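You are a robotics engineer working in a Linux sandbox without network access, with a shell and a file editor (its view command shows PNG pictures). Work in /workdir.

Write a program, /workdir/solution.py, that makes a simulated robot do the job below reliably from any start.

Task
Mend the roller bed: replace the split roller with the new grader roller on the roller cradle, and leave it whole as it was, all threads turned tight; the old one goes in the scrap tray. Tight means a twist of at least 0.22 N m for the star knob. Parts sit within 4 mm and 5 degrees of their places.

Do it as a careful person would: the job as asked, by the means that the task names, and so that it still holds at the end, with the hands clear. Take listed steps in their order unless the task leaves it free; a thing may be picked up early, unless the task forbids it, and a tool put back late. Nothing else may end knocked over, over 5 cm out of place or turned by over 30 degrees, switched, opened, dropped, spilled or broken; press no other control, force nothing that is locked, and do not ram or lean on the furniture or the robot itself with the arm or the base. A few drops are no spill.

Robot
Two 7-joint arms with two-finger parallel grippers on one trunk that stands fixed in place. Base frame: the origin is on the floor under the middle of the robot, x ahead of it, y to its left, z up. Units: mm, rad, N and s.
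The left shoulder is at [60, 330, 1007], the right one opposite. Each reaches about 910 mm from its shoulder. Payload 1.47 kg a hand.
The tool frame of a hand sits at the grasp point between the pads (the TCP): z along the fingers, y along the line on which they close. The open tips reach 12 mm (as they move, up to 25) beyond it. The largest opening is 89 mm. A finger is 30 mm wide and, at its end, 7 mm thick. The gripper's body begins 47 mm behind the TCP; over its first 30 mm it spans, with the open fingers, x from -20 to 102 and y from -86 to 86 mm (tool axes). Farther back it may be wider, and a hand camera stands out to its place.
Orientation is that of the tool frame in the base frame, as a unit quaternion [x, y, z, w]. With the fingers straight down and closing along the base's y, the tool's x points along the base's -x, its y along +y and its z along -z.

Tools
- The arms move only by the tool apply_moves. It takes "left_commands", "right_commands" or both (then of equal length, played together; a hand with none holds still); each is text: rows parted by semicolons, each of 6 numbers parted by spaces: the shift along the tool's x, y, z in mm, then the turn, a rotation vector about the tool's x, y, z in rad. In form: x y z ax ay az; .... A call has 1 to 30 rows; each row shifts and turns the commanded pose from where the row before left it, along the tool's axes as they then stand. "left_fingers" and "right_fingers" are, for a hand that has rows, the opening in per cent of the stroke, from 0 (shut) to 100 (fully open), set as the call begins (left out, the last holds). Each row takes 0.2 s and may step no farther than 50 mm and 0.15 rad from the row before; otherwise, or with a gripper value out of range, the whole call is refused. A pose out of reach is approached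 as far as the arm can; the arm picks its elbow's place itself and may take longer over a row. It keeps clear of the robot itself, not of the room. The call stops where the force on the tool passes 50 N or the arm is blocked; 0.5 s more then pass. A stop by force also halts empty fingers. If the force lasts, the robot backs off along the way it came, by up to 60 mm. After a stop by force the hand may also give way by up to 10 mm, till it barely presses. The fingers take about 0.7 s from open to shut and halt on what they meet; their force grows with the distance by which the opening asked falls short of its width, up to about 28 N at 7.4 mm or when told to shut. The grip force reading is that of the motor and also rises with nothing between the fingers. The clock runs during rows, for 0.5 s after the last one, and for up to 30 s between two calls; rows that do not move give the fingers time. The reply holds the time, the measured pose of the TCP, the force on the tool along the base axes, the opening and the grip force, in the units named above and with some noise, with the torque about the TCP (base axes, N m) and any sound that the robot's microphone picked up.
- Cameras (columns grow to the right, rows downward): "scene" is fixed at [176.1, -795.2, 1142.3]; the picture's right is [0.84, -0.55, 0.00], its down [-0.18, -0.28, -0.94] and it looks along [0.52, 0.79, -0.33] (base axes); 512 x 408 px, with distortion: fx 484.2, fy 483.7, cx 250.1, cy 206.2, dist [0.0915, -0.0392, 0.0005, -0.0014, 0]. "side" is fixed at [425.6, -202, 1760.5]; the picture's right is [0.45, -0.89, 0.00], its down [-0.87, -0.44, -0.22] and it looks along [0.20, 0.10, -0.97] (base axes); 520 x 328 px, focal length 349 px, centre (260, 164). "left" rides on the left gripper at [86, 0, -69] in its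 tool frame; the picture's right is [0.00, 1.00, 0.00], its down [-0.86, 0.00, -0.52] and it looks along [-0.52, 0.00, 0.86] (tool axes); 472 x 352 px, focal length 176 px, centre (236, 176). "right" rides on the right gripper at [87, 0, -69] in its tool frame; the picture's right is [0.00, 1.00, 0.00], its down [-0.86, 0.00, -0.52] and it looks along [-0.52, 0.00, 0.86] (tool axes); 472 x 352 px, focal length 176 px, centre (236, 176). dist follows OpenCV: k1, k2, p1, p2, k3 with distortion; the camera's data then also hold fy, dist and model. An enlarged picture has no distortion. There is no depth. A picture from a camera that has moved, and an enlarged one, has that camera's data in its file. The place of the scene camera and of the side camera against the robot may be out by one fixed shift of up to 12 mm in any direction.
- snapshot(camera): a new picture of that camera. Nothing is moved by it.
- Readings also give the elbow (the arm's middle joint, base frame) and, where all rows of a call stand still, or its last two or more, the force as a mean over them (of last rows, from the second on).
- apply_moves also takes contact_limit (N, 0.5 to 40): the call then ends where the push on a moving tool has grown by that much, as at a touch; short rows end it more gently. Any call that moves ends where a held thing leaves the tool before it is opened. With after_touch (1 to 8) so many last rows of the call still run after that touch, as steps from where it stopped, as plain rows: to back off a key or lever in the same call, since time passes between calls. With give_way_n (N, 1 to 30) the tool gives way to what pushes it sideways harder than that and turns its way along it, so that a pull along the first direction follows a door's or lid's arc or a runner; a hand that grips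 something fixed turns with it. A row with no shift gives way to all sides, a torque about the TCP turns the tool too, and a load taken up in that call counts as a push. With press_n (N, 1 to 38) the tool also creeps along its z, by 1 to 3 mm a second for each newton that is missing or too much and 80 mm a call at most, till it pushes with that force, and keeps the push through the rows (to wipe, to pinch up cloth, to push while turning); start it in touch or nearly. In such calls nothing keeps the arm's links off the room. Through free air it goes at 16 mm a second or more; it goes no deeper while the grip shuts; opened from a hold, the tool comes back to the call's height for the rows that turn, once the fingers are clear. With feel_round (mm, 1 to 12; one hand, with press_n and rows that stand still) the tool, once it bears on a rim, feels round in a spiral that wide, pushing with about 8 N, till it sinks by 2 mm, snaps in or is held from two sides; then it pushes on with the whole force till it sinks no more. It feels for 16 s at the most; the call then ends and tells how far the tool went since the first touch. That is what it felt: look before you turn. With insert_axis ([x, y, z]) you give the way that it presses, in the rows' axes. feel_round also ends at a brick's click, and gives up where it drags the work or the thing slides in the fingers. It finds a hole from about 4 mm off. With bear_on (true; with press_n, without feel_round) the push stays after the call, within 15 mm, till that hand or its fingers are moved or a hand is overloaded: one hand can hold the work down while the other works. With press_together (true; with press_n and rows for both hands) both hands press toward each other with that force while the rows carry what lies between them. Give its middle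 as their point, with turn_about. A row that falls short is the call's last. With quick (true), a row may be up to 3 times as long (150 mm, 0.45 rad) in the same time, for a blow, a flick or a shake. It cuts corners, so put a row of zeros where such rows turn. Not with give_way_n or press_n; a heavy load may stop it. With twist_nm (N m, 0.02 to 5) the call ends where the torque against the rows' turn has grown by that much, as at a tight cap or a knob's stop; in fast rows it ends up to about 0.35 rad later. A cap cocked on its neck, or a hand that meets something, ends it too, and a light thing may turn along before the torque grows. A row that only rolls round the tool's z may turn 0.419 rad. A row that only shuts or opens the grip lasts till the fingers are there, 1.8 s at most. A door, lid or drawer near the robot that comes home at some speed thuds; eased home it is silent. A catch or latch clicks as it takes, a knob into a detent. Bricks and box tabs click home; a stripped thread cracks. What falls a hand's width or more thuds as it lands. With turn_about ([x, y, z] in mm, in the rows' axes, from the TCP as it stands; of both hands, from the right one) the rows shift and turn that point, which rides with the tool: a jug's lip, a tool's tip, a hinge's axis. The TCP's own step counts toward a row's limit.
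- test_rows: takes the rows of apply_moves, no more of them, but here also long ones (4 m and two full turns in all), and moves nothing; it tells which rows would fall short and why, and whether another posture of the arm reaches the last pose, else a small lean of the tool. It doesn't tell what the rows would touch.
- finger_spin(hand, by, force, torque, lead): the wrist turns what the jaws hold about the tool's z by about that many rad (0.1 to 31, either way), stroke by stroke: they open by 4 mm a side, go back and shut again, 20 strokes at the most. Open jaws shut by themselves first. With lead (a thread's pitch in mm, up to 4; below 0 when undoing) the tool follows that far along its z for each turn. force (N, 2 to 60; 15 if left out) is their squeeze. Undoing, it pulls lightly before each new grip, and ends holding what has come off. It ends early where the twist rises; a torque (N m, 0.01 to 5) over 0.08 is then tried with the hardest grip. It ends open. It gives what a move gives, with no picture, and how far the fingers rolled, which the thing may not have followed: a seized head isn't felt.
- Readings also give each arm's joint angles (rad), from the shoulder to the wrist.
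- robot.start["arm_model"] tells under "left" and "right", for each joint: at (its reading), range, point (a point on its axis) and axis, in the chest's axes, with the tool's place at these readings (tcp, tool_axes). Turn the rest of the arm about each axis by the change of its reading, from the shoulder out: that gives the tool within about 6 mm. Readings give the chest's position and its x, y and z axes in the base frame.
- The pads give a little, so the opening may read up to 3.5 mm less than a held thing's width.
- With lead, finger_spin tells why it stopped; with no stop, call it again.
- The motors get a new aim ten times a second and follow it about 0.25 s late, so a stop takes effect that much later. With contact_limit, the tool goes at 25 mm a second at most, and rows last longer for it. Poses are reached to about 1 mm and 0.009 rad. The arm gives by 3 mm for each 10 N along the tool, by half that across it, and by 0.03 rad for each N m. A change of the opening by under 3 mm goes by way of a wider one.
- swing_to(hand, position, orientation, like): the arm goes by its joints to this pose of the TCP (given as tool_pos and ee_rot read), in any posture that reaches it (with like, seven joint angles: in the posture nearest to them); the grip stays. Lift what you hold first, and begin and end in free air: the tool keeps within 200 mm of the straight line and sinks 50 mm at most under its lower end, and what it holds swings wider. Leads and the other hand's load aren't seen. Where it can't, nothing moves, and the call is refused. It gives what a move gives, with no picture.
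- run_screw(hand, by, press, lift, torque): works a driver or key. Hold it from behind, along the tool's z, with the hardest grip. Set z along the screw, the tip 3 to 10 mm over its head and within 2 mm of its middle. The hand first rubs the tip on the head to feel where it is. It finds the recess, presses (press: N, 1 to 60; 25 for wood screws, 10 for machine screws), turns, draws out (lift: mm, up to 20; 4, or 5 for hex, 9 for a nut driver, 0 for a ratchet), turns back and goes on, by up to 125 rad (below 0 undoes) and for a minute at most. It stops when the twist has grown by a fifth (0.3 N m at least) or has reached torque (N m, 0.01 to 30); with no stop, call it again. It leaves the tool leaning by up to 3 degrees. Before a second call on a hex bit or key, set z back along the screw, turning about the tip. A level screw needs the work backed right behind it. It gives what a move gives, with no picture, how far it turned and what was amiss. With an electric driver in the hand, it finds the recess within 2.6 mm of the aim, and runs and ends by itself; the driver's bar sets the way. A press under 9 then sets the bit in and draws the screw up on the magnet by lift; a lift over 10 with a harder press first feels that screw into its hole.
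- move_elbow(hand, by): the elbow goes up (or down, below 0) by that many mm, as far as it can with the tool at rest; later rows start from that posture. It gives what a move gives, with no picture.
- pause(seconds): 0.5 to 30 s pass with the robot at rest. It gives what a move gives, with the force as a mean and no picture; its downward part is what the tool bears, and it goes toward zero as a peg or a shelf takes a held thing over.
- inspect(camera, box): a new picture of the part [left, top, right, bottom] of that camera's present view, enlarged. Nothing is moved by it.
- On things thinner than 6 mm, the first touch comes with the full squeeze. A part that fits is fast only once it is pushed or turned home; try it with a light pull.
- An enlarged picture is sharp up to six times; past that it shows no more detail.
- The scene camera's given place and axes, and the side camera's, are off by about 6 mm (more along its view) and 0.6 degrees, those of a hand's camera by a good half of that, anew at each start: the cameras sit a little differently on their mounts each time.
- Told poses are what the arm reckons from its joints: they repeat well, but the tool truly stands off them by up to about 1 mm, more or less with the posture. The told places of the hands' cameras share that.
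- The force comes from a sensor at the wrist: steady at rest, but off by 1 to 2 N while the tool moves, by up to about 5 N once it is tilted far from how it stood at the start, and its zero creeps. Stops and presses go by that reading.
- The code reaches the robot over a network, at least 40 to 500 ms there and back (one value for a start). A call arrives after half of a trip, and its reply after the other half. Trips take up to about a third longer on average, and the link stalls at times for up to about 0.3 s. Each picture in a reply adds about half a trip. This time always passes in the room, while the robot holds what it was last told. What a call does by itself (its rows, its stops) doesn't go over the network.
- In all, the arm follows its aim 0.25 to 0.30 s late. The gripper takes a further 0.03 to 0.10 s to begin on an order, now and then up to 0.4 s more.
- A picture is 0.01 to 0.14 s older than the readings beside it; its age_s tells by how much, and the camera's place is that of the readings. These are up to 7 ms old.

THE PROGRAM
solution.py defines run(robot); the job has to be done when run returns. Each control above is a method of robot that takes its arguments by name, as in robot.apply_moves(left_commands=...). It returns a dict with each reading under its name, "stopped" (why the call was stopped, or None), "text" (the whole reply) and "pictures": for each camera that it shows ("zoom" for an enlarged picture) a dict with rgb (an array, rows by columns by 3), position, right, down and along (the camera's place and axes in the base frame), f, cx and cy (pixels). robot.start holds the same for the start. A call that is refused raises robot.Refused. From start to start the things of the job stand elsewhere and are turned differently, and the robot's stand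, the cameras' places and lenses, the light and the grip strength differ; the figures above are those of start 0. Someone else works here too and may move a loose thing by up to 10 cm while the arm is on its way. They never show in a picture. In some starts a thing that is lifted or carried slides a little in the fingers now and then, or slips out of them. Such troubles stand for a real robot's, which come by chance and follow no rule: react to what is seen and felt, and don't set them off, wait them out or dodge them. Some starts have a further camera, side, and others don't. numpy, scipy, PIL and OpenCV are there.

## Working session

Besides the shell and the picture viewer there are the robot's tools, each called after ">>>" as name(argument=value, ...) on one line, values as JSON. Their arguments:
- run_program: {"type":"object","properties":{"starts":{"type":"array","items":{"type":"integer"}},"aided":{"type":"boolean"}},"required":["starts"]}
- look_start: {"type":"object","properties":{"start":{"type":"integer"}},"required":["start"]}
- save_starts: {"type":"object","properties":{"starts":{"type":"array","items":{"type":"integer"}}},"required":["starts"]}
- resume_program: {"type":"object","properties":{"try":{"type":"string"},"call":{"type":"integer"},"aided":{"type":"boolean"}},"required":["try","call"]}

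Start 0 reads:
clock: 0.0
left_tool_pos: [372.1, 122.3, 1077.0]
left_ee_rot: [0.0, 1.0, 0.0, 0.0]
left_force: [0.0, 0.0, 0.0]
left_moment: [0.0, 0.0, 0.0]
left_opening: 88.7
left_finger_force: 0.1
left_joint angles: [1.063, -0.384, -0.384, 2.075, -0.143, 1.428, -2.417]
left_elbow: [46.0, 396.0, 1297.0]
right_tool_pos: [428.2, -176.0, 1040.1]
right_ee_rot: [0.0, 1.0, 0.0, 0.0]
right_force: [0.0, 0.0, 0.0]
right_moment: [0.0, 0.0, 0.0]
right_opening: 88.7
right_finger_force: 0.1
right_joint angles: [1.433, -0.45, -0.857, 2.096, -0.342, 1.363, -2.44]
right_elbow: [86.2, -430.9, 1285.9]
chest position: [0.1, -0.0, 1007.0]
chest axes: [[1.0, 0.0, 0.0], [0.0, 1.0, 0.0], [0.0, 0.0, 1.0]]
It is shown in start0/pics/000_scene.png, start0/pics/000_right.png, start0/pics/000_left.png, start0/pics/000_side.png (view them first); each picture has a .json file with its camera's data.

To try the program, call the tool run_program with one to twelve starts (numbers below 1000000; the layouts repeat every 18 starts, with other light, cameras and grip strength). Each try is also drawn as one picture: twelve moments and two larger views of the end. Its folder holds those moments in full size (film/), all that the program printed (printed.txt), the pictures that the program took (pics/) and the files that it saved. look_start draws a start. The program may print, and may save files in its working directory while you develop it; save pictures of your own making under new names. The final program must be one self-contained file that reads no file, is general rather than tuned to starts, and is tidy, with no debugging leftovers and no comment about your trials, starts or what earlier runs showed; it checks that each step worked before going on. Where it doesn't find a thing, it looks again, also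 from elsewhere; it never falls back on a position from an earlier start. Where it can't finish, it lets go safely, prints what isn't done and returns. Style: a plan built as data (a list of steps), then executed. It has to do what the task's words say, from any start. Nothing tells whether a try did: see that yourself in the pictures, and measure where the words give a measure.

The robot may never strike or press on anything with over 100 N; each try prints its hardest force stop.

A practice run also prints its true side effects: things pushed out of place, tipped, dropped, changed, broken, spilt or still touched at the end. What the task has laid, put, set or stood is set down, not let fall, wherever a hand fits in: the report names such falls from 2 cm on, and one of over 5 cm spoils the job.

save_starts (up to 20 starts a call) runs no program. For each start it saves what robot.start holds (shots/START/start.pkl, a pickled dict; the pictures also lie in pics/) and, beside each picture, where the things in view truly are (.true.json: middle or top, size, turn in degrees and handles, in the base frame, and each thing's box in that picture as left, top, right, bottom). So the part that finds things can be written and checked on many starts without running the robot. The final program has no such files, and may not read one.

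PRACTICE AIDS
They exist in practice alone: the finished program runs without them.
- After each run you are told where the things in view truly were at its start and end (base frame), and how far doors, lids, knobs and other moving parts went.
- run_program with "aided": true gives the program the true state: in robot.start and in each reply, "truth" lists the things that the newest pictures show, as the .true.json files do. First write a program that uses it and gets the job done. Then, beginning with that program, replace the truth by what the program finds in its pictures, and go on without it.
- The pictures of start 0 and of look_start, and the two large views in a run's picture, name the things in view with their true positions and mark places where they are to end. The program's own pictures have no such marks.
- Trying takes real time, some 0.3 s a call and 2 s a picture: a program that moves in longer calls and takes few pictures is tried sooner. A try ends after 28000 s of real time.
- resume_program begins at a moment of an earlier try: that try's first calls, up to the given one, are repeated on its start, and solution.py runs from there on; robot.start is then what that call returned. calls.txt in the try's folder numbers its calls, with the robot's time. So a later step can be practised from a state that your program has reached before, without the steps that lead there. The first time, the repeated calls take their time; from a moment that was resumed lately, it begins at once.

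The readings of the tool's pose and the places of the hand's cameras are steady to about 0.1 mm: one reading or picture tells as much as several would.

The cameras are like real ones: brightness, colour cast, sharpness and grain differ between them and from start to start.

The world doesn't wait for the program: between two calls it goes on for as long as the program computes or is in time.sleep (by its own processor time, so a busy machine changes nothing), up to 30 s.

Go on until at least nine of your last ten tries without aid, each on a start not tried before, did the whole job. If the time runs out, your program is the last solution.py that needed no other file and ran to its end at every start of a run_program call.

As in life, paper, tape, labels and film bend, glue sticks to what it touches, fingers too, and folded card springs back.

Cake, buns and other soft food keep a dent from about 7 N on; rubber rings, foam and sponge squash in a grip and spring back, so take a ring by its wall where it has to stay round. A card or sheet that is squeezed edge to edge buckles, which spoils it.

```bash
cd /workdir; ls -laR . | head -50; cat start0/pics/*.json; nproc; free -g; python3 -c "import sys, numpy, scipy, cv2, PIL; print(sys.version, numpy.__version__, scipy.__version__, cv2.__version__, PIL.__version__)"
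```

```text
.:
total 16
drwxr-xr-x  4 agent agent 4096 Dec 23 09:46 .
drwxr-xr-x 22 root  root  4096 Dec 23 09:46 ..
drwxr-xr-x  2 agent agent 4096 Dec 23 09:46 pics
drwxr-xr-x  3 agent agent 4096 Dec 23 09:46 start0

./pics:
total 8
drwxr-xr-x 2 agent agent 4096 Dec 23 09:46 .
drwxr-xr-x 4 agent agent 4096 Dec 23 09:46 ..

./start0:
total 12
drwxr-xr-x 3 agent agent 4096 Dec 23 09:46 .
drwxr-xr-x 4 agent agent 4096 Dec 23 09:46 ..
drwxr-xr-x 2 agent agent 4096 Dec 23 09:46 pics

./start0/pics:
total 1276
drwxr-xr-x 2 agent agent   4096 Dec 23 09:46 .
drwxr-xr-x 3 agent agent   4096 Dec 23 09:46 ..
-rw-r--r-- 1 agent agent    195 Jan  1  1970 000_left.json
-rw-r--r-- 1 agent agent 300918 Jan  1  1970 000_left.png
-rw-r--r-- 1 agent agent    195 Jan  1  1970 000_right.json
-rw-r--r-- 1 agent agent 294420 Jan  1  1970 000_right.png
-rw-r--r-- 1 agent agent    274 Jan  1  1970 000_scene.json
-rw-r--r-- 1 agent agent 368663 Jan  1  1970 000_scene.png
-rw-r--r-- 1 agent agent    196 Jan  1  1970 000_side.json
-rw-r--r-- 1 agent agent 309465 Jan  1  1970 000_side.png
{"position": [285.0, 122.6, 1146.2], "right": [0.0009, 1.0, -0.0001], "down": [0.8557, -0.0007, 0.5174], "along": [0.5174, -0.0005, -0.8557], "f": 176.2, "cx": 236.0, "cy": 176.0, "age_s": 0.108}{"position": [341.2, -176.4, 1109.1], "right": [0.0011, 1.0, 0.0004], "down": [0.8557, -0.0012, 0.5175], "along": [0.5175, -0.0002, -0.8557], "f": 176.2, "cx": 236.0, "cy": 176.0, "age_s": 0.111}{"position": [176.1, -795.2, 1142.3], "right": [0.8352, -0.55, 0.0], "down": [-0.1829, -0.2778, -0.9431], "along": [0.5187, 0.7876, -0.3326], "f": 484.2, "cx": 250.1, "cy": 206.2, "fy": 483.7, "dist": [0.0915, -0.0392, 0.0005, -0.0014, 0], "model": "radial", "age_s": 0.109}{"position": [425.6, -202.0, 1760.5], "right": [0.4523, -0.8918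, 0.0], "down": [-0.8695, -0.441, -0.2227], "along": [0.1986, 0.1007, -0.9749], "f": 348.9, "cx": 260.0, "cy": 164.0, "age_s": 0.115}2
               total        used        free      shared  buff/cache   available
Mem:               3           0           3           0           0           3
Swap:              0           0           0
3.13.15 (main, Aug  5 2026, 12:25:43) [GCC 15.3.0] 2.3.5 1.16.1 4.12.0 12.3.0
```

View /workdir/start0/pics/000_scene.png

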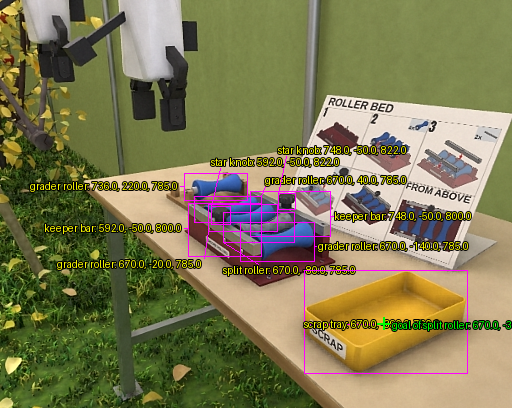

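View /workdir/start0/pics/000_side.png

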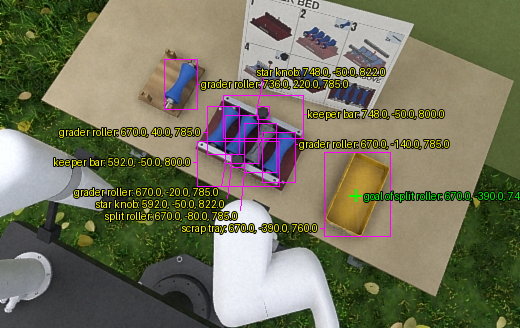

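View /workdir/start0/pics/000_left.png

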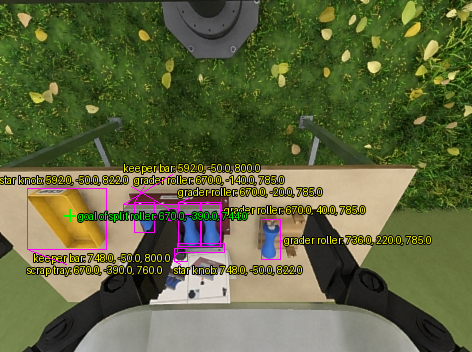

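View /workdir/start0/pics/000_right.png

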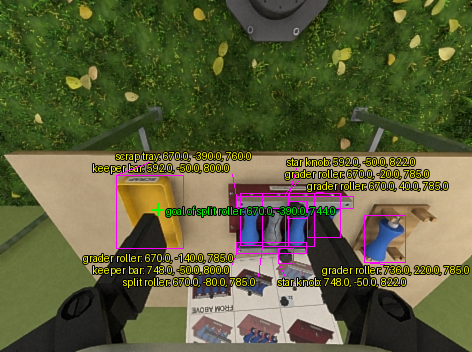

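>>> save_starts(starts=[0,1,2,3,4,5,6,7,8,9,10,11,12,13,14,15,16,17])

```text
shots/0: start.pkl, pics/000_scene.true.json, pics/000_right.true.json, pics/000_left.true.json, pics/000_side.true.json
shots/1: start.pkl, pics/000_scene.true.json, pics/000_right.true.json, pics/000_left.true.json, pics/000_side.true.json
shots/2: start.pkl, pics/000_scene.true.json, pics/000_right.true.json, pics/000_left.true.json, pics/000_side.true.json
shots/3: start.pkl, pics/000_scene.true.json, pics/000_right.true.json, pics/000_left.true.json, pics/000_side.true.json
shots/4: start.pkl, pics/000_scene.true.json, pics/000_right.true.json, pics/000_left.true.json, pics/000_side.true.json
shots/5: start.pkl, pics/000_scene.true.json, pics/000_right.true.json, pics/000_left.true.json, pics/000_side.true.json
shots/6: start.pkl, pics/000_scene.true.json, pics/000_right.true.json, pics/000_left.true.json, pics/000_side.true.json
shots/7: start.pkl, pics/000_scene.true.json, pics/000_right.true.json, pics/000_left.true.json, pics/000_side.true.json
shots/8: start.pkl, pics/000_scene.true.json, pics/000_right.true.json, pics/000_left.true.json, pics/000_side.true.json
shots/9: start.pkl, pics/000_scene.true.json, pics/000_right.true.json, pics/000_left.true.json, pics/000_side.true.json
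shots/10: start.pkl, pics/000_scene.true.json, pics/000_right.true.json, pics/000_left.true.json, pics/000_side.true.json
shots/11: start.pkl, pics/000_scene.true.json, pics/000_right.true.json, pics/000_left.true.json, pics/000_side.true.json
shots/12: start.pkl, pics/000_scene.true.json, pics/000_right.true.json, pics/000_left.true.json, pics/000_side.true.json
shots/13: start.pkl, pics/000_scene.true.json, pics/000_right.true.json, pics/000_left.true.json, pics/000_side.true.json
shots/14: start.pkl, pics/000_scene.true.json, pics/000_right.true.json, pics/000_left.true.json, pics/000_side.true.json
shots/15: start.pkl, pics/000_scene.true.json, pics/000_right.true.json, pics/000_left.true.json, pics/000_side.true.json
shots/16: start.pkl, pics/000_scene.true.json, pics/000_right.true.json, pics/000_left.true.json, pics/000_side.true.json
shots/17: start.pkl, pics/000_scene.true.json, pics/000_right.true.json, pics/000_left.true.json, pics/000_side.true.json
```

```bash
cd /workdir; ls shots/0 shots/0/pics shots/1/pics; cat shots/0/pics/000_side.true.json; echo; python3 -c "
import pickle
d=pickle.load(open('shots/0/start.pkl','rb'))
for k,v in d.items():
    if k=='pictures':
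        for c,p in v.items(): print(c,{a:(b if a!='rgb' else b.shape) for a,b in p.items()})
    else: print(k,':',v)
"
```

```text
shots/0:
pics
start.pkl

shots/0/pics:
000_left.json
000_left.png
000_left.true.json
000_right.json
000_right.png
000_right.true.json
000_scene.json
000_scene.png
000_scene.true.json
000_side.json
000_side.png
000_side.true.json

shots/1/pics:
000_left.json
000_left.png
000_left.true.json
000_right.json
000_right.png
000_right.true.json
000_scene.json
000_scene.png
000_scene.true.json
000_side.json
000_side.png
000_side.true.json
{"time_s": 0.0, "things": [{"name": "grader roller", "centre": [670.0, 40.0, 785.0], "size": [50.0, 176.0, 50.0], "yaw": -90.0, "tilt": 0, "foot_top_z": [760.0, 810.0], "box": [207, 106, 239, 154]}, {"name": "grader roller", "centre": [670.0, -20.0, 785.0], "size": [50.0, 176.0, 50.0], "yaw": -90.0, "tilt": 0, "foot_top_z": [760.0, 810.0], "box": [225, 115, 258, 163]}, {"name": "grader roller", "centre": [736.0, 220.0, 785.0], "size": [50.0, 176.0, 50.0], "yaw": -90.0, "tilt": 11, "foot_top_z": [756.0, 815.0], "box": [164, 59, 197, 109]}, {"name": "grader roller", "centre": [670.0, -140.0, 785.0], "size": [50.0, 176.0, 50.0], "yaw": -90.0, "tilt": 0, "foot_top_z": [760.0, 810.0], "box": [262, 132, 295, 182]}, {"name": "keeper bar", "centre": [592.0, -50.0, 800.0], "size": [250.0, 16.0, 20.0], "yaw": -90.0, "tilt": 0, "foot_top_z": [790.0, 810.0], "box": [197, 141, 279, 186]}, {"name": "keeper bar", "centre": [748.0, -50.0, 800.0], "size": [250.0, 16.0, 20.0], "yaw": -90.0, "tilt": 0, "foot_top_z": [790.0, 810.0], "box": [223, 95, 303, 138]}, {"name": "star knob", "centre": [592.0, -50.0, 822.0], "size": [36.0, 36.0, 25.0], "yaw": -90.0, "tilt": 0, "foot_top_z": [810.0, 835.0], "box": [231, 154, 244, 167]}, {"name":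 "star knob", "centre": [748.0, -50.0, 822.0], "size": [36.0, 36.0, 25.0], "yaw": -90.0, "tilt": 0, "foot_top_z": [810.0, 835.0], "box": [257, 106, 269, 119]}, {"name": "split roller", "centre": [670.0, -80.0, 785.0], "size": [50.0, 176.0, 50.0], "yaw": -90.0, "tilt": 0, "foot_top_z": [760.0, 810.0], "box": [244, 123, 276, 172]}, {"name": "scrap tray", "top": [670.0, -390.0, 744.0], "size": [104.0, 214.0], "yaw": -90.0}, {"name": "scrap tray", "centre": [670.0, -390.0, 760.0], "size": [110.0, 220.0, 40.0], "yaw": -90.0, "tilt": 0, "foot_top_z": [740.0, 780.0], "box": [324, 152, 390, 236]}]}
stopped : None
text : clock: 0.0
left_tool_pos: [372.1, 122.3, 1077.0]
left_ee_rot: [0.0, 1.0, 0.0, 0.0]
left_force: [0.0, 0.0, 0.0]
left_moment: [0.0, 0.0, 0.0]
left_opening: 88.7
left_finger_force: 0.1
left_joint angles: [1.063, -0.384, -0.384, 2.075, -0.143, 1.428, -2.417]
left_elbow: [46.0, 396.0, 1297.0]
right_tool_pos: [428.2, -176.0, 1040.1]
right_ee_rot: [0.0, 1.0, 0.0, 0.0]
right_force: [0.0, 0.0, 0.0]
right_moment: [0.0, 0.0, 0.0]
right_opening: 88.7
right_finger_force: 0.1
right_joint angles: [1.433, -0.45, -0.857, 2.096, -0.342, 1.363, -2.44]
right_elbow: [86.2, -430.9, 1285.9]
chest position: [0.1, -0.0, 1007.0]
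chest axes: [[1.0, 0.0, 0.0], [0.0, 1.0, 0.0], [0.0, 0.0, 1.0]]
clock : 0.0
left_tool_pos : [372.1, 122.3, 1077.0]
left_ee_rot : [0.0, 1.0, 0.0, 0.0]
left_force : [0.0, 0.0, 0.0]
left_moment : [0.0, 0.0, 0.0]
left_opening : 88.7
left_finger_force : 0.1
left_joint angles : [1.063, -0.384, -0.384, 2.075, -0.143, 1.428, -2.417]
left_elbow : [46.0, 396.0, 1297.0]
right_tool_pos : [428.2, -176.0, 1040.1]
right_ee_rot : [0.0, 1.0, 0.0, 0.0]
right_force : [0.0, 0.0, 0.0]
right_moment : [0.0, 0.0, 0.0]
right_opening : 88.7
right_finger_force : 0.1
right_joint angles : [1.433, -0.45, -0.857, 2.096, -0.342, 1.363, -2.44]
right_elbow : [86.2, -430.9, 1285.9]
chest position : [0.1, -0.0, 1007.0]
chest axes : [[1.0, 0.0, 0.0], [0.0, 1.0, 0.0], [0.0, 0.0, 1.0]]
scene {'position': array([ 176.1, -795.2, 1142.3]), 'right': array([ 0.8352, -0.55  ,  0.    ]), 'down': array([-0.1829, -0.2778, -0.9431]), 'along': array([ 0.5187,  0.7876, -0.3326]), 'f': 484.2, 'cx': 250.1, 'cy': 206.2, 'fy': 483.7, 'dist': array([ 0.0915, -0.0392,  0.0005, -0.0014,  0.    ]), 'model': 'radial', 'age_s': 0.109, 'rgb': (408, 512, 3)}
right {'position': array([ 341.2, -176.4, 1109.1]), 'right': array([1.1e-03, 1.0e+00, 4.0e-04]), 'down': array([ 0.8557, -0.0012,  0.5175]), 'along': array([ 5.175e-01, -2.000e-04, -8.557e-01]), 'f': 176.2, 'cx': 236.0, 'cy': 176.0, 'age_s': 0.111, 'rgb': (352, 472, 3)}
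left {'position': array([ 285. ,  122.6, 1146.2]), 'right': array([ 9.e-04,  1.e+00, -1.e-04]), 'down': array([ 8.557e-01, -7.000e-04,  5.174e-01]), 'along': array([ 5.174e-01, -5.000e-04, -8.557e-01]), 'f': 176.2, 'cx': 236.0, 'cy': 176.0, 'age_s': 0.108, 'rgb': (352, 472, 3)}
side {'position': array([ 425.6, -202. , 1760.5]), 'right': array([ 0.4523, -0.8918,  0.    ]), 'down': array([-0.8695, -0.441 , -0.2227]), 'along': array([ 0.1986,  0.1007, -0.9749]), 'f': 348.9, 'cx': 260.0, 'cy': 164.0, 'age_s': 0.115, 'rgb': (328, 520, 3)}
arm_model : {'left': {'at': [1.06238, -0.3845, -0.38467, 2.07467, -0.14259, 1.42716, -2.41763], 'range': [[-3.05433, 3.05433], [-2.02458, 2.05949], [-3.05433, 3.05433], [-0.05236, 3.15905], [-3.05433, 3.05433], [-1.65806, 3.10669], [-3.05433, 3.05433]], 'point': [[60.0, 330.0, 0.0], [60.0, 330.0, 0.0], [6.5, 426.0, 271.6], [45.7, 396.2, 289.9], [315.2, 172.7, 316.8], [315.2, 172.7, 316.8], [372.1, 122.3, 219.8]], 'axis': [[0.0, 0.0, -1.0], [0.8735, 0.4868, 0.0], [0.1826, -0.3277, -0.927], [0.6403, 0.7551, -0.1408], [-0.7415, 0.6555, 0.143], [0.6623, 0.7492, -0.0001], [0.0, 0.0001, 1.0]], 'slides': [False, False, False, False, False, False, False], 'tcp': [372.1, 122.3, 70.0], 'tool_axes': [[-1.0, 0.0, 0.0], [0.0, 1.0, -0.0001], [0.0, -0.0001, -1.0]]}, 'right': {'at': [1.43257, -0.45064, -0.85608, 2.09684, -0.34261, 1.3638, -2.43962], 'range': [[-3.05433, 3.05433], [-2.02458, 2.05949], [-3.05433, 3.05433], [-0.05236, 3.15905], [-3.05433, 3.05433], [-1.65806, 3.10669], [-3.05433, 3.05433]], 'point': [[60.0, -330.0, 0.0], [60.0, -330.0, 0.0], [42.4, -456.4, 263.7], [86.0, -431.2, 278.7], [370.2, -225.0, 279.9], [370.2, -225.0, 279.9], [428.3, -175.9, 182.9]], 'axis': [[0.0, 0.0, 1.0], [-0.9905, 0.1379, 0.0], [-0.06, -0.4314, 0.9002], [-0.5553,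 0.7638, 0.329], [0.7475, 0.6318, -0.2051], [-0.6455, 0.7637, 0.0003], [0.0001, 0.0004, -1.0]], 'slides': [False, False, False, False, False, False, False], 'tcp': [428.3, -175.8, 33.1], 'tool_axes': [[-1.0, 0.0003, -0.0001], [0.0003, 1.0, 0.0004], [0.0001, 0.0004, -1.0]]}}
```

```bash
cd /workdir; cat > /tmp/lay.py <<'E'
import json,glob,pickle,sys
for s in map(int,sys.argv[1:]):
    d=pickle.load(open(f'shots/{s}/start.pkl','rb'))
    th={}
    for f in glob.glob(f'shots/{s}/pics/*.true.json'):
        for t in json.load(open(f))['things']:
            if 'centre' in t: th[(t['name'],tuple(t['centre']))]=t
    print('== start',s,{c:p['rgb'].shape[:2]+(p['f'],) for c,p in d['pictures'].items()}, d['left_tool_pos'],d['right_tool_pos'],d['chest position'], d['pictures']['scene']['position'], d['left_opening'])
    for k in sorted(th): t=th[k]; print('   ',k[0],t['centre'],t['size'],t['yaw'],t['tilt'])
E
python3 /tmp/lay.py $(seq 0 17)
```

```text
== start 0 {'scene': (408, 512, 484.2), 'right': (352, 472, 176.2), 'left': (352, 472, 176.2), 'side': (328, 520, 348.9)} [372.1, 122.3, 1077.0] [428.2, -176.0, 1040.1] [0.1, -0.0, 1007.0] [ 176.1 -795.2 1142.3] 88.7
    grader roller [670.0, -140.0, 785.0] [50.0, 176.0, 50.0] -90.0 0
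    grader roller [670.0, -20.0, 785.0] [50.0, 176.0, 50.0] -90.0 0
    grader roller [670.0, 40.0, 785.0] [50.0, 176.0, 50.0] -90.0 0
    grader roller [736.0, 220.0, 785.0] [50.0, 176.0, 50.0] -90.0 11
    keeper bar [592.0, -50.0, 800.0] [250.0, 16.0, 20.0] -90.0 0
    keeper bar [748.0, -50.0, 800.0] [250.0, 16.0, 20.0] -90.0 0
    scrap tray [670.0, -390.0, 760.0] [110.0, 220.0, 40.0] -90.0 0
    split roller [670.0, -80.0, 785.0] [50.0, 176.0, 50.0] -90.0 0
    star knob [592.0, -50.0, 822.0] [36.0, 36.0, 25.0] -90.0 0
    star knob [748.0, -50.0, 822.0] [36.0, 36.0, 25.0] -90.0 0
== start 1 {'scene': (408, 512, 547.3), 'right': (352, 472, 176.2), 'left': (352, 472, 176.2), 'side': (328, 520, 347.2)} [339.3, 195.7, 1113.5] [371.4, -123.8, 1106.4] [-0.2, -0.0, 1006.9] [   58.4 -1001.8  1287.3] 88.9
    grader roller [670.0, -40.0, 785.0] [50.0, 176.0, 50.0] -90.0 0
    grader roller [670.0, 80.0, 785.0] [50.0, 176.0, 50.0] -90.0 0
    grader roller [670.0, 140.0, 785.0] [50.0, 176.0, 50.0] -90.0 0
    grader roller [752.0, 255.0, 785.0] [50.0, 176.0, 50.0] -78.0 11
    keeper bar [592.0, 50.0, 800.0] [250.0, 16.0, 20.0] -90.0 0
    keeper bar [748.0, 50.0, 800.0] [250.0, 16.0, 20.0] -90.0 0
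    split roller [670.0, 20.0, 785.0] [50.0, 176.0, 50.0] -90.0 0
    star knob [592.0, 50.0, 822.0] [36.0, 36.0, 25.0] -90.0 0
    star knob [748.0, 50.0, 822.0] [36.0, 36.0, 25.0] -90.0 0
== start 2 {'scene': (408, 512, 463.5), 'right': (352, 472, 176.2), 'left': (352, 472, 176.2), 'side': (328, 520, 399.9)} [491.0, 303.6, 1025.9] [436.7, -154.6, 1046.1] [-0.1, 0.1, 1006.9] [ 139.3 -620.8 1194.2] 88.9
    grader roller [670.0, -40.0, 785.0] [50.0, 176.0, 50.0] -90.0 0
    grader roller [670.0, 80.0, 785.0] [50.0, 176.0, 50.0] -90.0 0
    grader roller [670.0, 140.0, 785.0] [50.0, 176.0, 50.0] -90.0 0
    grader roller [705.0, 255.0, 785.0] [50.0, 176.0, 50.0] -88.0 11
    keeper bar [592.0, 50.0, 800.0] [250.0, 16.0, 20.0] -90.0 0
    keeper bar [748.0, 50.0, 800.0] [250.0, 16.0, 20.0] -90.0 0
    roller cradle [703.0, 296.0, 765.0] [140.0, 180.0, 49.0] -88.0 0
    scrap tray [670.0, -290.0, 760.0] [110.0, 220.0, 40.0] -90.0 0
    split roller [670.0, 20.0, 785.0] [50.0, 176.0, 50.0] -90.0 0
    star knob [592.0, 50.0, 822.0] [36.0, 36.0, 25.0] -90.0 0
    star knob [748.0, 50.0, 822.0] [36.0, 36.0, 25.0] -90.0 0
== start 3 {'scene': (408, 512, 485.8), 'right': (352, 472, 176.2), 'left': (352, 472, 176.2), 'side': (328, 520, 409.5)} [395.6, 238.7, 1042.3] [380.2, -93.2, 1076.8] [-0.1, 0.1, 1007.0] [  89.8 -598.9 1262.1] 88.9
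    grader roller [670.0, -40.0, 785.0] [50.0, 176.0, 50.0] -90.0 0
    grader roller [670.0, 80.0, 785.0] [50.0, 176.0, 50.0] -90.0 0
    grader roller [670.0, 140.0, 785.0] [50.0, 176.0, 50.0] -90.0 0
    grader roller [764.0, 297.0, 785.0] [50.0, 176.0, 50.0] -109.0 11
    keeper bar [592.0, 50.0, 800.0] [250.0, 16.0, 20.0] -90.0 0
    keeper bar [748.0, 50.0, 800.0] [250.0, 16.0, 20.0] -90.0 0
    split roller [670.0, 20.0, 785.0] [50.0, 176.0, 50.0] -90.0 0
    star knob [592.0, 50.0, 822.0] [36.0, 36.0, 25.0] -90.0 0
    star knob [748.0, 50.0, 822.0] [36.0, 36.0, 25.0] -90.0 0
== start 4 {'scene': (408, 512, 536.0), 'right': (352, 472, 176.2), 'left': (352, 472, 176.2), 'side': (328, 520, 383.6)} [393.8, 243.2, 1041.2] [423.6, -187.5, 1021.1] [-0.0, 0.1, 1007.0] [ 533.7  849.1 1111.4] 88.8
    grader roller [670.0, -40.0, 785.0] [50.0, 176.0, 50.0] -90.0 0
    grader roller [670.0, 80.0, 785.0] [50.0, 176.0, 50.0] -90.0 0
    grader roller [670.0, 140.0, 785.0] [50.0, 176.0, 50.0] -90.0 0
    grader roller [702.0, 321.0, 785.0] [50.0, 176.0, 50.0] -117.0 11
    keeper bar [592.0, 50.0, 800.0] [250.0, 16.0, 20.0] -90.0 0
    keeper bar [748.0, 50.0, 800.0] [250.0, 16.0, 20.0] -90.0 0
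    scrap tray [670.0, -290.0, 760.0] [110.0, 220.0, 40.0] -90.0 0
    split roller [670.0, 20.0, 785.0] [50.0, 176.0, 50.0] -90.0 0
    star knob [592.0, 50.0, 822.0] [36.0, 36.0, 25.0] -90.0 0
    star knob [748.0, 50.0, 822.0] [36.0, 36.0, 25.0] -90.0 0
== start 5 {'scene': (408, 512, 459.9), 'right': (352, 472, 176.2), 'left': (352, 472, 176.2), 'side': (328, 520, 425.0)} [436.5, 154.3, 1046.2] [417.9, -199.5, 1067.3] [0.0, 0.0, 1007.0] [ 133.1 -705.8 1233.6] 88.8
    grader roller [665.0, 240.0, 785.0] [50.0, 176.0, 50.0] -125.0 11
    grader roller [670.0, -140.0, 785.0] [50.0, 176.0, 50.0] -90.0 0
    grader roller [670.0, -20.0, 785.0] [50.0, 176.0, 50.0] -90.0 0
    grader roller [670.0, 40.0, 785.0] [50.0, 176.0, 50.0] -90.0 0
    keeper bar [592.0, -50.0, 800.0] [250.0, 16.0, 20.0] -90.0 0
    keeper bar [748.0, -50.0, 800.0] [250.0, 16.0, 20.0] -90.0 0
    roller cradle [688.0, 274.0, 765.0] [140.0, 180.0, 49.0] -125.0 0
    scrap tray [670.0, -390.0, 760.0] [110.0, 220.0, 40.0] -90.0 0
    split roller [670.0, -80.0, 785.0] [50.0, 176.0, 50.0] -90.0 0
    star knob [592.0, -50.0, 822.0] [36.0, 36.0, 25.0] -90.0 0
    star knob [748.0, -50.0, 822.0] [36.0, 36.0, 25.0] -90.0 0
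== start 6 {'scene': (408, 512, 467.7), 'right': (352, 472, 176.2), 'left': (352, 472, 176.2), 'side': (328, 520, 409.5)} [398.0, 236.1, 1085.5] [424.9, -184.1, 1019.2] [0.1, 0.0, 1007.0] [ 462.8 -820.6 1194.2] 88.8
    grader roller [670.0, -40.0, 785.0] [50.0, 176.0, 50.0] -90.0 0
    grader roller [670.0, 80.0, 785.0] [50.0, 176.0, 50.0] -90.0 0
    grader roller [670.0, 140.0, 785.0] [50.0, 176.0, 50.0] -90.0 0
    grader roller [772.0, 315.0, 785.0] [50.0, 176.0, 50.0] -115.0 11
    keeper bar [592.0, 50.0, 800.0] [250.0, 16.0, 20.0] -90.0 0
    keeper bar [748.0, 50.0, 800.0] [250.0, 16.0, 20.0] -90.0 0
    scrap tray [670.0, -290.0, 760.0] [110.0, 220.0, 40.0] -90.0 0
    split roller [670.0, 20.0, 785.0] [50.0, 176.0, 50.0] -90.0 0
    star knob [592.0, 50.0, 822.0] [36.0, 36.0, 25.0] -90.0 0
    star knob [748.0, 50.0, 822.0] [36.0, 36.0, 25.0] -90.0 0
== start 7 {'scene': (408, 512, 547.3), 'right': (352, 472, 176.2), 'left': (352, 472, 176.2), 'side': (328, 520, 450.6)} [288.7, 658.6, 1022.7] [451.7, -100.9, 1032.1] [0.0, 0.0, 1006.9] [ 193.3 -958.9 1464.2] 88.8
    grader roller [684.0, 429.0, 785.0] [50.0, 176.0, 50.0] -91.0 11
    grader roller [720.0, 60.0, 785.0] [50.0, 176.0, 50.0] -90.0 0
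    grader roller [720.0, 180.0, 785.0] [50.0, 176.0, 50.0] -90.0 0
    grader roller [720.0, 240.0, 785.0] [50.0, 176.0, 50.0] -90.0 0
    keeper bar [642.0, 150.0, 800.0] [250.0, 16.0, 20.0] -90.0 0
    keeper bar [798.0, 150.0, 800.0] [250.0, 16.0, 20.0] -90.0 0
    scrap tray [720.0, -190.0, 760.0] [110.0, 220.0, 40.0] -90.0 0
    split roller [720.0, 120.0, 785.0] [50.0, 176.0, 50.0] -90.0 0
    star knob [642.0, 150.0, 822.0] [36.0, 36.0, 25.0] -90.0 0
    star knob [798.0, 150.0, 822.0] [36.0, 36.0, 25.0] -90.0 0
== start 8 {'scene': (408, 512, 547.3), 'right': (352, 472, 176.2), 'left': (352, 472, 176.2), 'side': (328, 520, 369.1)} [347.1, 181.2, 1111.7] [432.1, -165.2, 1029.7] [-0.1, 0.2, 1007.1] [  -3.4  985.8 1164.1] 88.9
    grader roller [670.0, 10.0, 785.0] [50.0, 176.0, 50.0] -90.0 0
    grader roller [670.0, 130.0, 785.0] [50.0, 176.0, 50.0] -90.0 0
    grader roller [670.0, 190.0, 785.0] [50.0, 176.0, 50.0] -90.0 0
    grader roller [720.0, 308.0, 785.0] [50.0, 176.0, 50.0] -97.0 11
    keeper bar [592.0, 100.0, 800.0] [250.0, 16.0, 20.0] -90.0 0
    keeper bar [748.0, 100.0, 800.0] [250.0, 16.0, 20.0] -90.0 0
    scrap tray [670.0, -240.0, 760.0] [110.0, 220.0, 40.0] -90.0 0
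    split roller [670.0, 70.0, 785.0] [50.0, 176.0, 50.0] -90.0 0
    star knob [592.0, 100.0, 822.0] [36.0, 36.0, 25.0] -90.0 0
    star knob [748.0, 100.0, 822.0] [36.0, 36.0, 25.0] -90.0 0
== start 9 {'scene': (408, 512, 547.3), 'right': (352, 472, 176.2), 'left': (352, 472, 176.2), 'side': (328, 520, 238.2)} [362.9, 147.1, 1110.6] [449.8, -110.0, 1021.9] [0.1, 0.0, 1007.1] [  12.5 -547.6 1086.6] 88.8
    grader roller [654.0, 314.0, 785.0] [50.0, 176.0, 50.0] -105.0 11
    grader roller [670.0, -40.0, 785.0] [50.0, 176.0, 50.0] -90.0 0
    grader roller [670.0, 80.0, 785.0] [50.0, 176.0, 50.0] -90.0 0
    grader roller [670.0, 140.0, 785.0] [50.0, 176.0, 50.0] -90.0 0
    keeper bar [592.0, 50.0, 800.0] [250.0, 16.0, 20.0] -90.0 0
    keeper bar [748.0, 50.0, 800.0] [250.0, 16.0, 20.0] -90.0 0
    scrap tray [670.0, -290.0, 760.0] [110.0, 220.0, 40.0] -90.0 0
    split roller [670.0, 20.0, 785.0] [50.0, 176.0, 50.0] -90.0 0
    star knob [592.0, 50.0, 822.0] [36.0, 36.0, 25.0] -90.0 0
    star knob [748.0, 50.0, 822.0] [36.0, 36.0, 25.0] -90.0 0
== start 10 {'scene': (408, 512, 459.6), 'right': (352, 472, 176.2), 'left': (352, 472, 176.2), 'side': (328, 520, 409.5)} [427.6, 320.2, 1030.2] [459.5, -55.5, 1105.3] [0.1, 0.0, 1007.0] [ 106.9  848.1 1079.2] 88.9
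    grader roller [670.0, 60.0, 785.0] [50.0, 176.0, 50.0] -90.0 0
    grader roller [670.0, 180.0, 785.0] [50.0, 176.0, 50.0] -90.0 0
    grader roller [670.0, 240.0, 785.0] [50.0, 176.0, 50.0] -90.0 0
    grader roller [730.0, 442.0, 785.0] [50.0, 176.0, 50.0] -127.0 11
    keeper bar [592.0, 150.0, 800.0] [250.0, 16.0, 20.0] -90.0 0
    keeper bar [748.0, 150.0, 800.0] [250.0, 16.0, 20.0] -90.0 0
    scrap tray [670.0, -190.0, 760.0] [110.0, 220.0, 40.0] -90.0 0
    split roller [670.0, 120.0, 785.0] [50.0, 176.0, 50.0] -90.0 0
    star knob [592.0, 150.0, 822.0] [36.0, 36.0, 25.0] -90.0 0
    star knob [748.0, 150.0, 822.0] [36.0, 36.0, 25.0] -90.0 0
== start 11 {'scene': (408, 512, 547.3), 'right': (352, 472, 176.2), 'left': (352, 472, 176.2), 'side': (328, 520, 330.8)} [415.4, 204.6, 1092.2] [433.7, -162.6, 1043.1] [-0.1, -0.1, 1007.0] [ -67.  1007.9 1325.7] 88.9
    grader roller [670.0, 10.0, 785.0] [50.0, 176.0, 50.0] -90.0 0
    grader roller [670.0, 130.0, 785.0] [50.0, 176.0, 50.0] -90.0 0
    grader roller [670.0, 190.0, 785.0] [50.0, 176.0, 50.0] -90.0 0
    grader roller [764.0, 355.0, 785.0] [50.0, 176.0, 50.0] -98.0 11
    keeper bar [592.0, 100.0, 800.0] [250.0, 16.0, 20.0] -90.0 0
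    keeper bar [748.0, 100.0, 800.0] [250.0, 16.0, 20.0] -90.0 0
    scrap tray [670.0, -240.0, 760.0] [110.0, 220.0, 40.0] -90.0 0
    split roller [670.0, 70.0, 785.0] [50.0, 176.0, 50.0] -90.0 0
    star knob [592.0, 100.0, 822.0] [36.0, 36.0, 25.0] -90.0 0
    star knob [748.0, 100.0, 822.0] [36.0, 36.0, 25.0] -90.0 0
== start 12 {'scene': (408, 512, 469.4), 'right': (352, 472, 176.2), 'left': (352, 472, 176.2), 'side': (328, 520, 319.9)} [420.6, 193.0, 1070.4] [438.3, -147.1, 1036.2] [-0.0, 0.1, 1007.1] [ 330.1  707.3 1212.4] 88.8
    grader roller [670.0, -40.0, 785.0] [50.0, 176.0, 50.0] -90.0 0
    grader roller [670.0, 80.0, 785.0] [50.0, 176.0, 50.0] -90.0 0
    grader roller [670.0, 140.0, 785.0] [50.0, 176.0, 50.0] -90.0 0
    grader roller [733.0, 279.0, 785.0] [50.0, 176.0, 50.0] -72.0 11
    keeper bar [592.0, 50.0, 800.0] [250.0, 16.0, 20.0] -90.0 0
    keeper bar [748.0, 50.0, 800.0] [250.0, 16.0, 20.0] -90.0 0
    scrap tray [670.0, -290.0, 760.0] [110.0, 220.0, 40.0] -90.0 0
    split roller [670.0, 20.0, 785.0] [50.0, 176.0, 50.0] -90.0 0
    star knob [592.0, 50.0, 822.0] [36.0, 36.0, 25.0] -90.0 0
    star knob [748.0, 50.0, 822.0] [36.0, 36.0, 25.0] -90.0 0
== start 13 {'scene': (408, 512, 521.1), 'right': (352, 472, 176.2), 'left': (352, 472, 176.2), 'side': (328, 520, 354.3)} [386.2, 255.4, 1120.0] [374.0, -117.1, 1108.5] [0.1, -0.1, 1007.1] [  36.2 -540.9 1083.3] 88.8
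    grader roller [670.0, 10.0, 785.0] [50.0, 176.0, 50.0] -90.0 0
    grader roller [670.0, 130.0, 785.0] [50.0, 176.0, 50.0] -90.0 0
    grader roller [670.0, 190.0, 785.0] [50.0, 176.0, 50.0] -90.0 0
    grader roller [776.0, 376.0, 785.0] [50.0, 176.0, 50.0] -72.0 11
    keeper bar [592.0, 100.0, 800.0] [250.0, 16.0, 20.0] -90.0 0
    keeper bar [748.0, 100.0, 800.0] [250.0, 16.0, 20.0] -90.0 0
    split roller [670.0, 70.0, 785.0] [50.0, 176.0, 50.0] -90.0 0
    star knob [592.0, 100.0, 822.0] [36.0, 36.0, 25.0] -90.0 0
    star knob [748.0, 100.0, 822.0] [36.0, 36.0, 25.0] -90.0 0
== start 14 {'scene': (408, 512, 481.3), 'right': (352, 472, 176.2), 'left': (352, 472, 176.2), 'side': (328, 520, 385.8)} [434.2, 159.4, 1024.4] [430.0, -170.8, 1018.4] [-0.1, 0.1, 1007.0] [  88.9 -644.2 1226.9] 88.7
    grader roller [636.0, 204.0, 785.0] [50.0, 176.0, 50.0] -84.0 11
    grader roller [670.0, -90.0, 785.0] [50.0, 176.0, 50.0] -90.0 0
    grader roller [670.0, 30.0, 785.0] [50.0, 176.0, 50.0] -90.0 0
    grader roller [670.0, 90.0, 785.0] [50.0, 176.0, 50.0] -90.0 0
    keeper bar [592.0, 0.0, 800.0] [250.0, 16.0, 20.0] -90.0 0
    keeper bar [748.0, 0.0, 800.0] [250.0, 16.0, 20.0] -90.0 0
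    roller cradle [632.0, 245.0, 765.0] [140.0, 180.0, 49.0] -84.0 0
    scrap tray [670.0, -340.0, 760.0] [110.0, 220.0, 40.0] -90.0 0
    split roller [670.0, -30.0, 785.0] [50.0, 176.0, 50.0] -90.0 0
    star knob [592.0, 0.0, 822.0] [36.0, 36.0, 25.0] -90.0 0
    star knob [748.0, 0.0, 822.0] [36.0, 36.0, 25.0] -90.0 0
== start 15 {'scene': (408, 512, 461.8), 'right': (352, 472, 176.2), 'left': (352, 472, 176.2), 'side': (328, 520, 301.0)} [441.9, 138.4, 1023.1] [412.4, -210.2, 1031.8] [0.1, -0.0, 1007.1] [ 221.  -741.3 1186.1] 88.9
    grader roller [670.0, -90.0, 785.0] [50.0, 176.0, 50.0] -90.0 0
    grader roller [670.0, 30.0, 785.0] [50.0, 176.0, 50.0] -90.0 0
    grader roller [670.0, 90.0, 785.0] [50.0, 176.0, 50.0] -90.0 0
    grader roller [672.0, 274.0, 785.0] [50.0, 176.0, 50.0] -53.0 11
    keeper bar [592.0, 0.0, 800.0] [250.0, 16.0, 20.0] -90.0 0
    keeper bar [748.0, 0.0, 800.0] [250.0, 16.0, 20.0] -90.0 0
    roller cradle [648.0, 307.0, 765.0] [140.0, 180.0, 49.0] -53.0 0
    scrap tray [670.0, -340.0, 760.0] [110.0, 220.0, 40.0] -90.0 0
    split roller [670.0, -30.0, 785.0] [50.0, 176.0, 50.0] -90.0 0
    star knob [592.0, 0.0, 822.0] [36.0, 36.0, 25.0] -90.0 0
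    star knob [748.0, 0.0, 822.0] [36.0, 36.0, 25.0] -90.0 0
== start 16 {'scene': (408, 512, 476.2), 'right': (352, 472, 176.2), 'left': (352, 472, 176.2), 'side': (328, 520, 418.2)} [373.0, 274.4, 1087.7] [443.7, -133.8, 1044.6] [-0.0, 0.2, 1007.0] [ 199.2 -644.7 1091.1] 88.8
    grader roller [659.0, 396.0, 785.0] [50.0, 176.0, 50.0] -85.0 11
    grader roller [670.0, 10.0, 785.0] [50.0, 176.0, 50.0] -90.0 0
    grader roller [670.0, 130.0, 785.0] [50.0, 176.0, 50.0] -90.0 0
    grader roller [670.0, 190.0, 785.0] [50.0, 176.0, 50.0] -90.0 0
    keeper bar [592.0, 100.0, 800.0] [250.0, 16.0, 20.0] -90.0 0
    keeper bar [748.0, 100.0, 800.0] [250.0, 16.0, 20.0] -90.0 0
    scrap tray [670.0, -240.0, 760.0] [110.0, 220.0, 40.0] -90.0 0
    split roller [670.0, 70.0, 785.0] [50.0, 176.0, 50.0] -90.0 0
    star knob [592.0, 100.0, 822.0] [36.0, 36.0, 25.0] -90.0 0
    star knob [748.0, 100.0, 822.0] [36.0, 36.0, 25.0] -90.0 0
== start 17 {'scene': (408, 512, 431.9), 'right': (352, 472, 176.2), 'left': (352, 472, 176.2), 'side': (328, 520, 363.1)} [417.3, 200.9, 1063.2] [375.2, -110.5, 1110.8] [-0.1, 0.0, 1007.2] [ 231.5 -644.5 1278.5] 88.8
    grader roller [632.0, 334.0, 785.0] [50.0, 176.0, 50.0] -115.0 11
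    grader roller [670.0, -40.0, 785.0] [50.0, 176.0, 50.0] -90.0 0
    grader roller [670.0, 80.0, 785.0] [50.0, 176.0, 50.0] -90.0 0
    grader roller [670.0, 140.0, 785.0] [50.0, 176.0, 50.0] -90.0 0
    keeper bar [592.0, 50.0, 800.0] [250.0, 16.0, 20.0] -90.0 0
    keeper bar [748.0, 50.0, 800.0] [250.0, 16.0, 20.0] -90.0 0
    roller cradle [649.0, 371.0, 765.0] [140.0, 180.0, 49.0] -115.0 0
    split roller [670.0, 20.0, 785.0] [50.0, 176.0, 50.0] -90.0 0
    star knob [592.0, 50.0, 822.0] [36.0, 36.0, 25.0] -90.0 0
    star knob [748.0, 50.0, 822.0] [36.0, 36.0, 25.0] -90.0 0
```

```bash
cd /workdir; mkdir -p view; cat > /tmp/mont.py <<'E'
import sys,cv2,numpy as np
out,cols,scale=sys.argv[1],int(sys.argv[2]),float(sys.argv[3])
ims=[cv2.imread(f) for f in sys.argv[4:]]
ims=[cv2.resize(i,None,fx=scale,fy=scale,interpolation=cv2.INTER_CUBIC if scale>1 else cv2.INTER_AREA) for i in ims]
H=max(i.shape[0] for i in ims);W=max(i.shape[1] for i in ims)
rows=(len(ims)+cols-1)//cols
m=np.zeros((rows*H,cols*W,3),np.uint8)
for k,i in enumerate(ims): m[k//cols*H:k//cols*H+i.shape[0],k%cols*W:k%cols*W+i.shape[1]]=i
cv2.imwrite(out,m)
E
python3 /tmp/mont.py view/scenes.png 3 1 $(for i in 0 1 2 3 4 5 6 7 8; do echo shots/$i/pics/000_scene.png; done)
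python3 /tmp/mont.py view/scenes2.png 3 1 $(for i in 9 10 11 12 13 14 15 16 17; do echo shots/$i/pics/000_scene.png; done)
```

```text
(no output)
```

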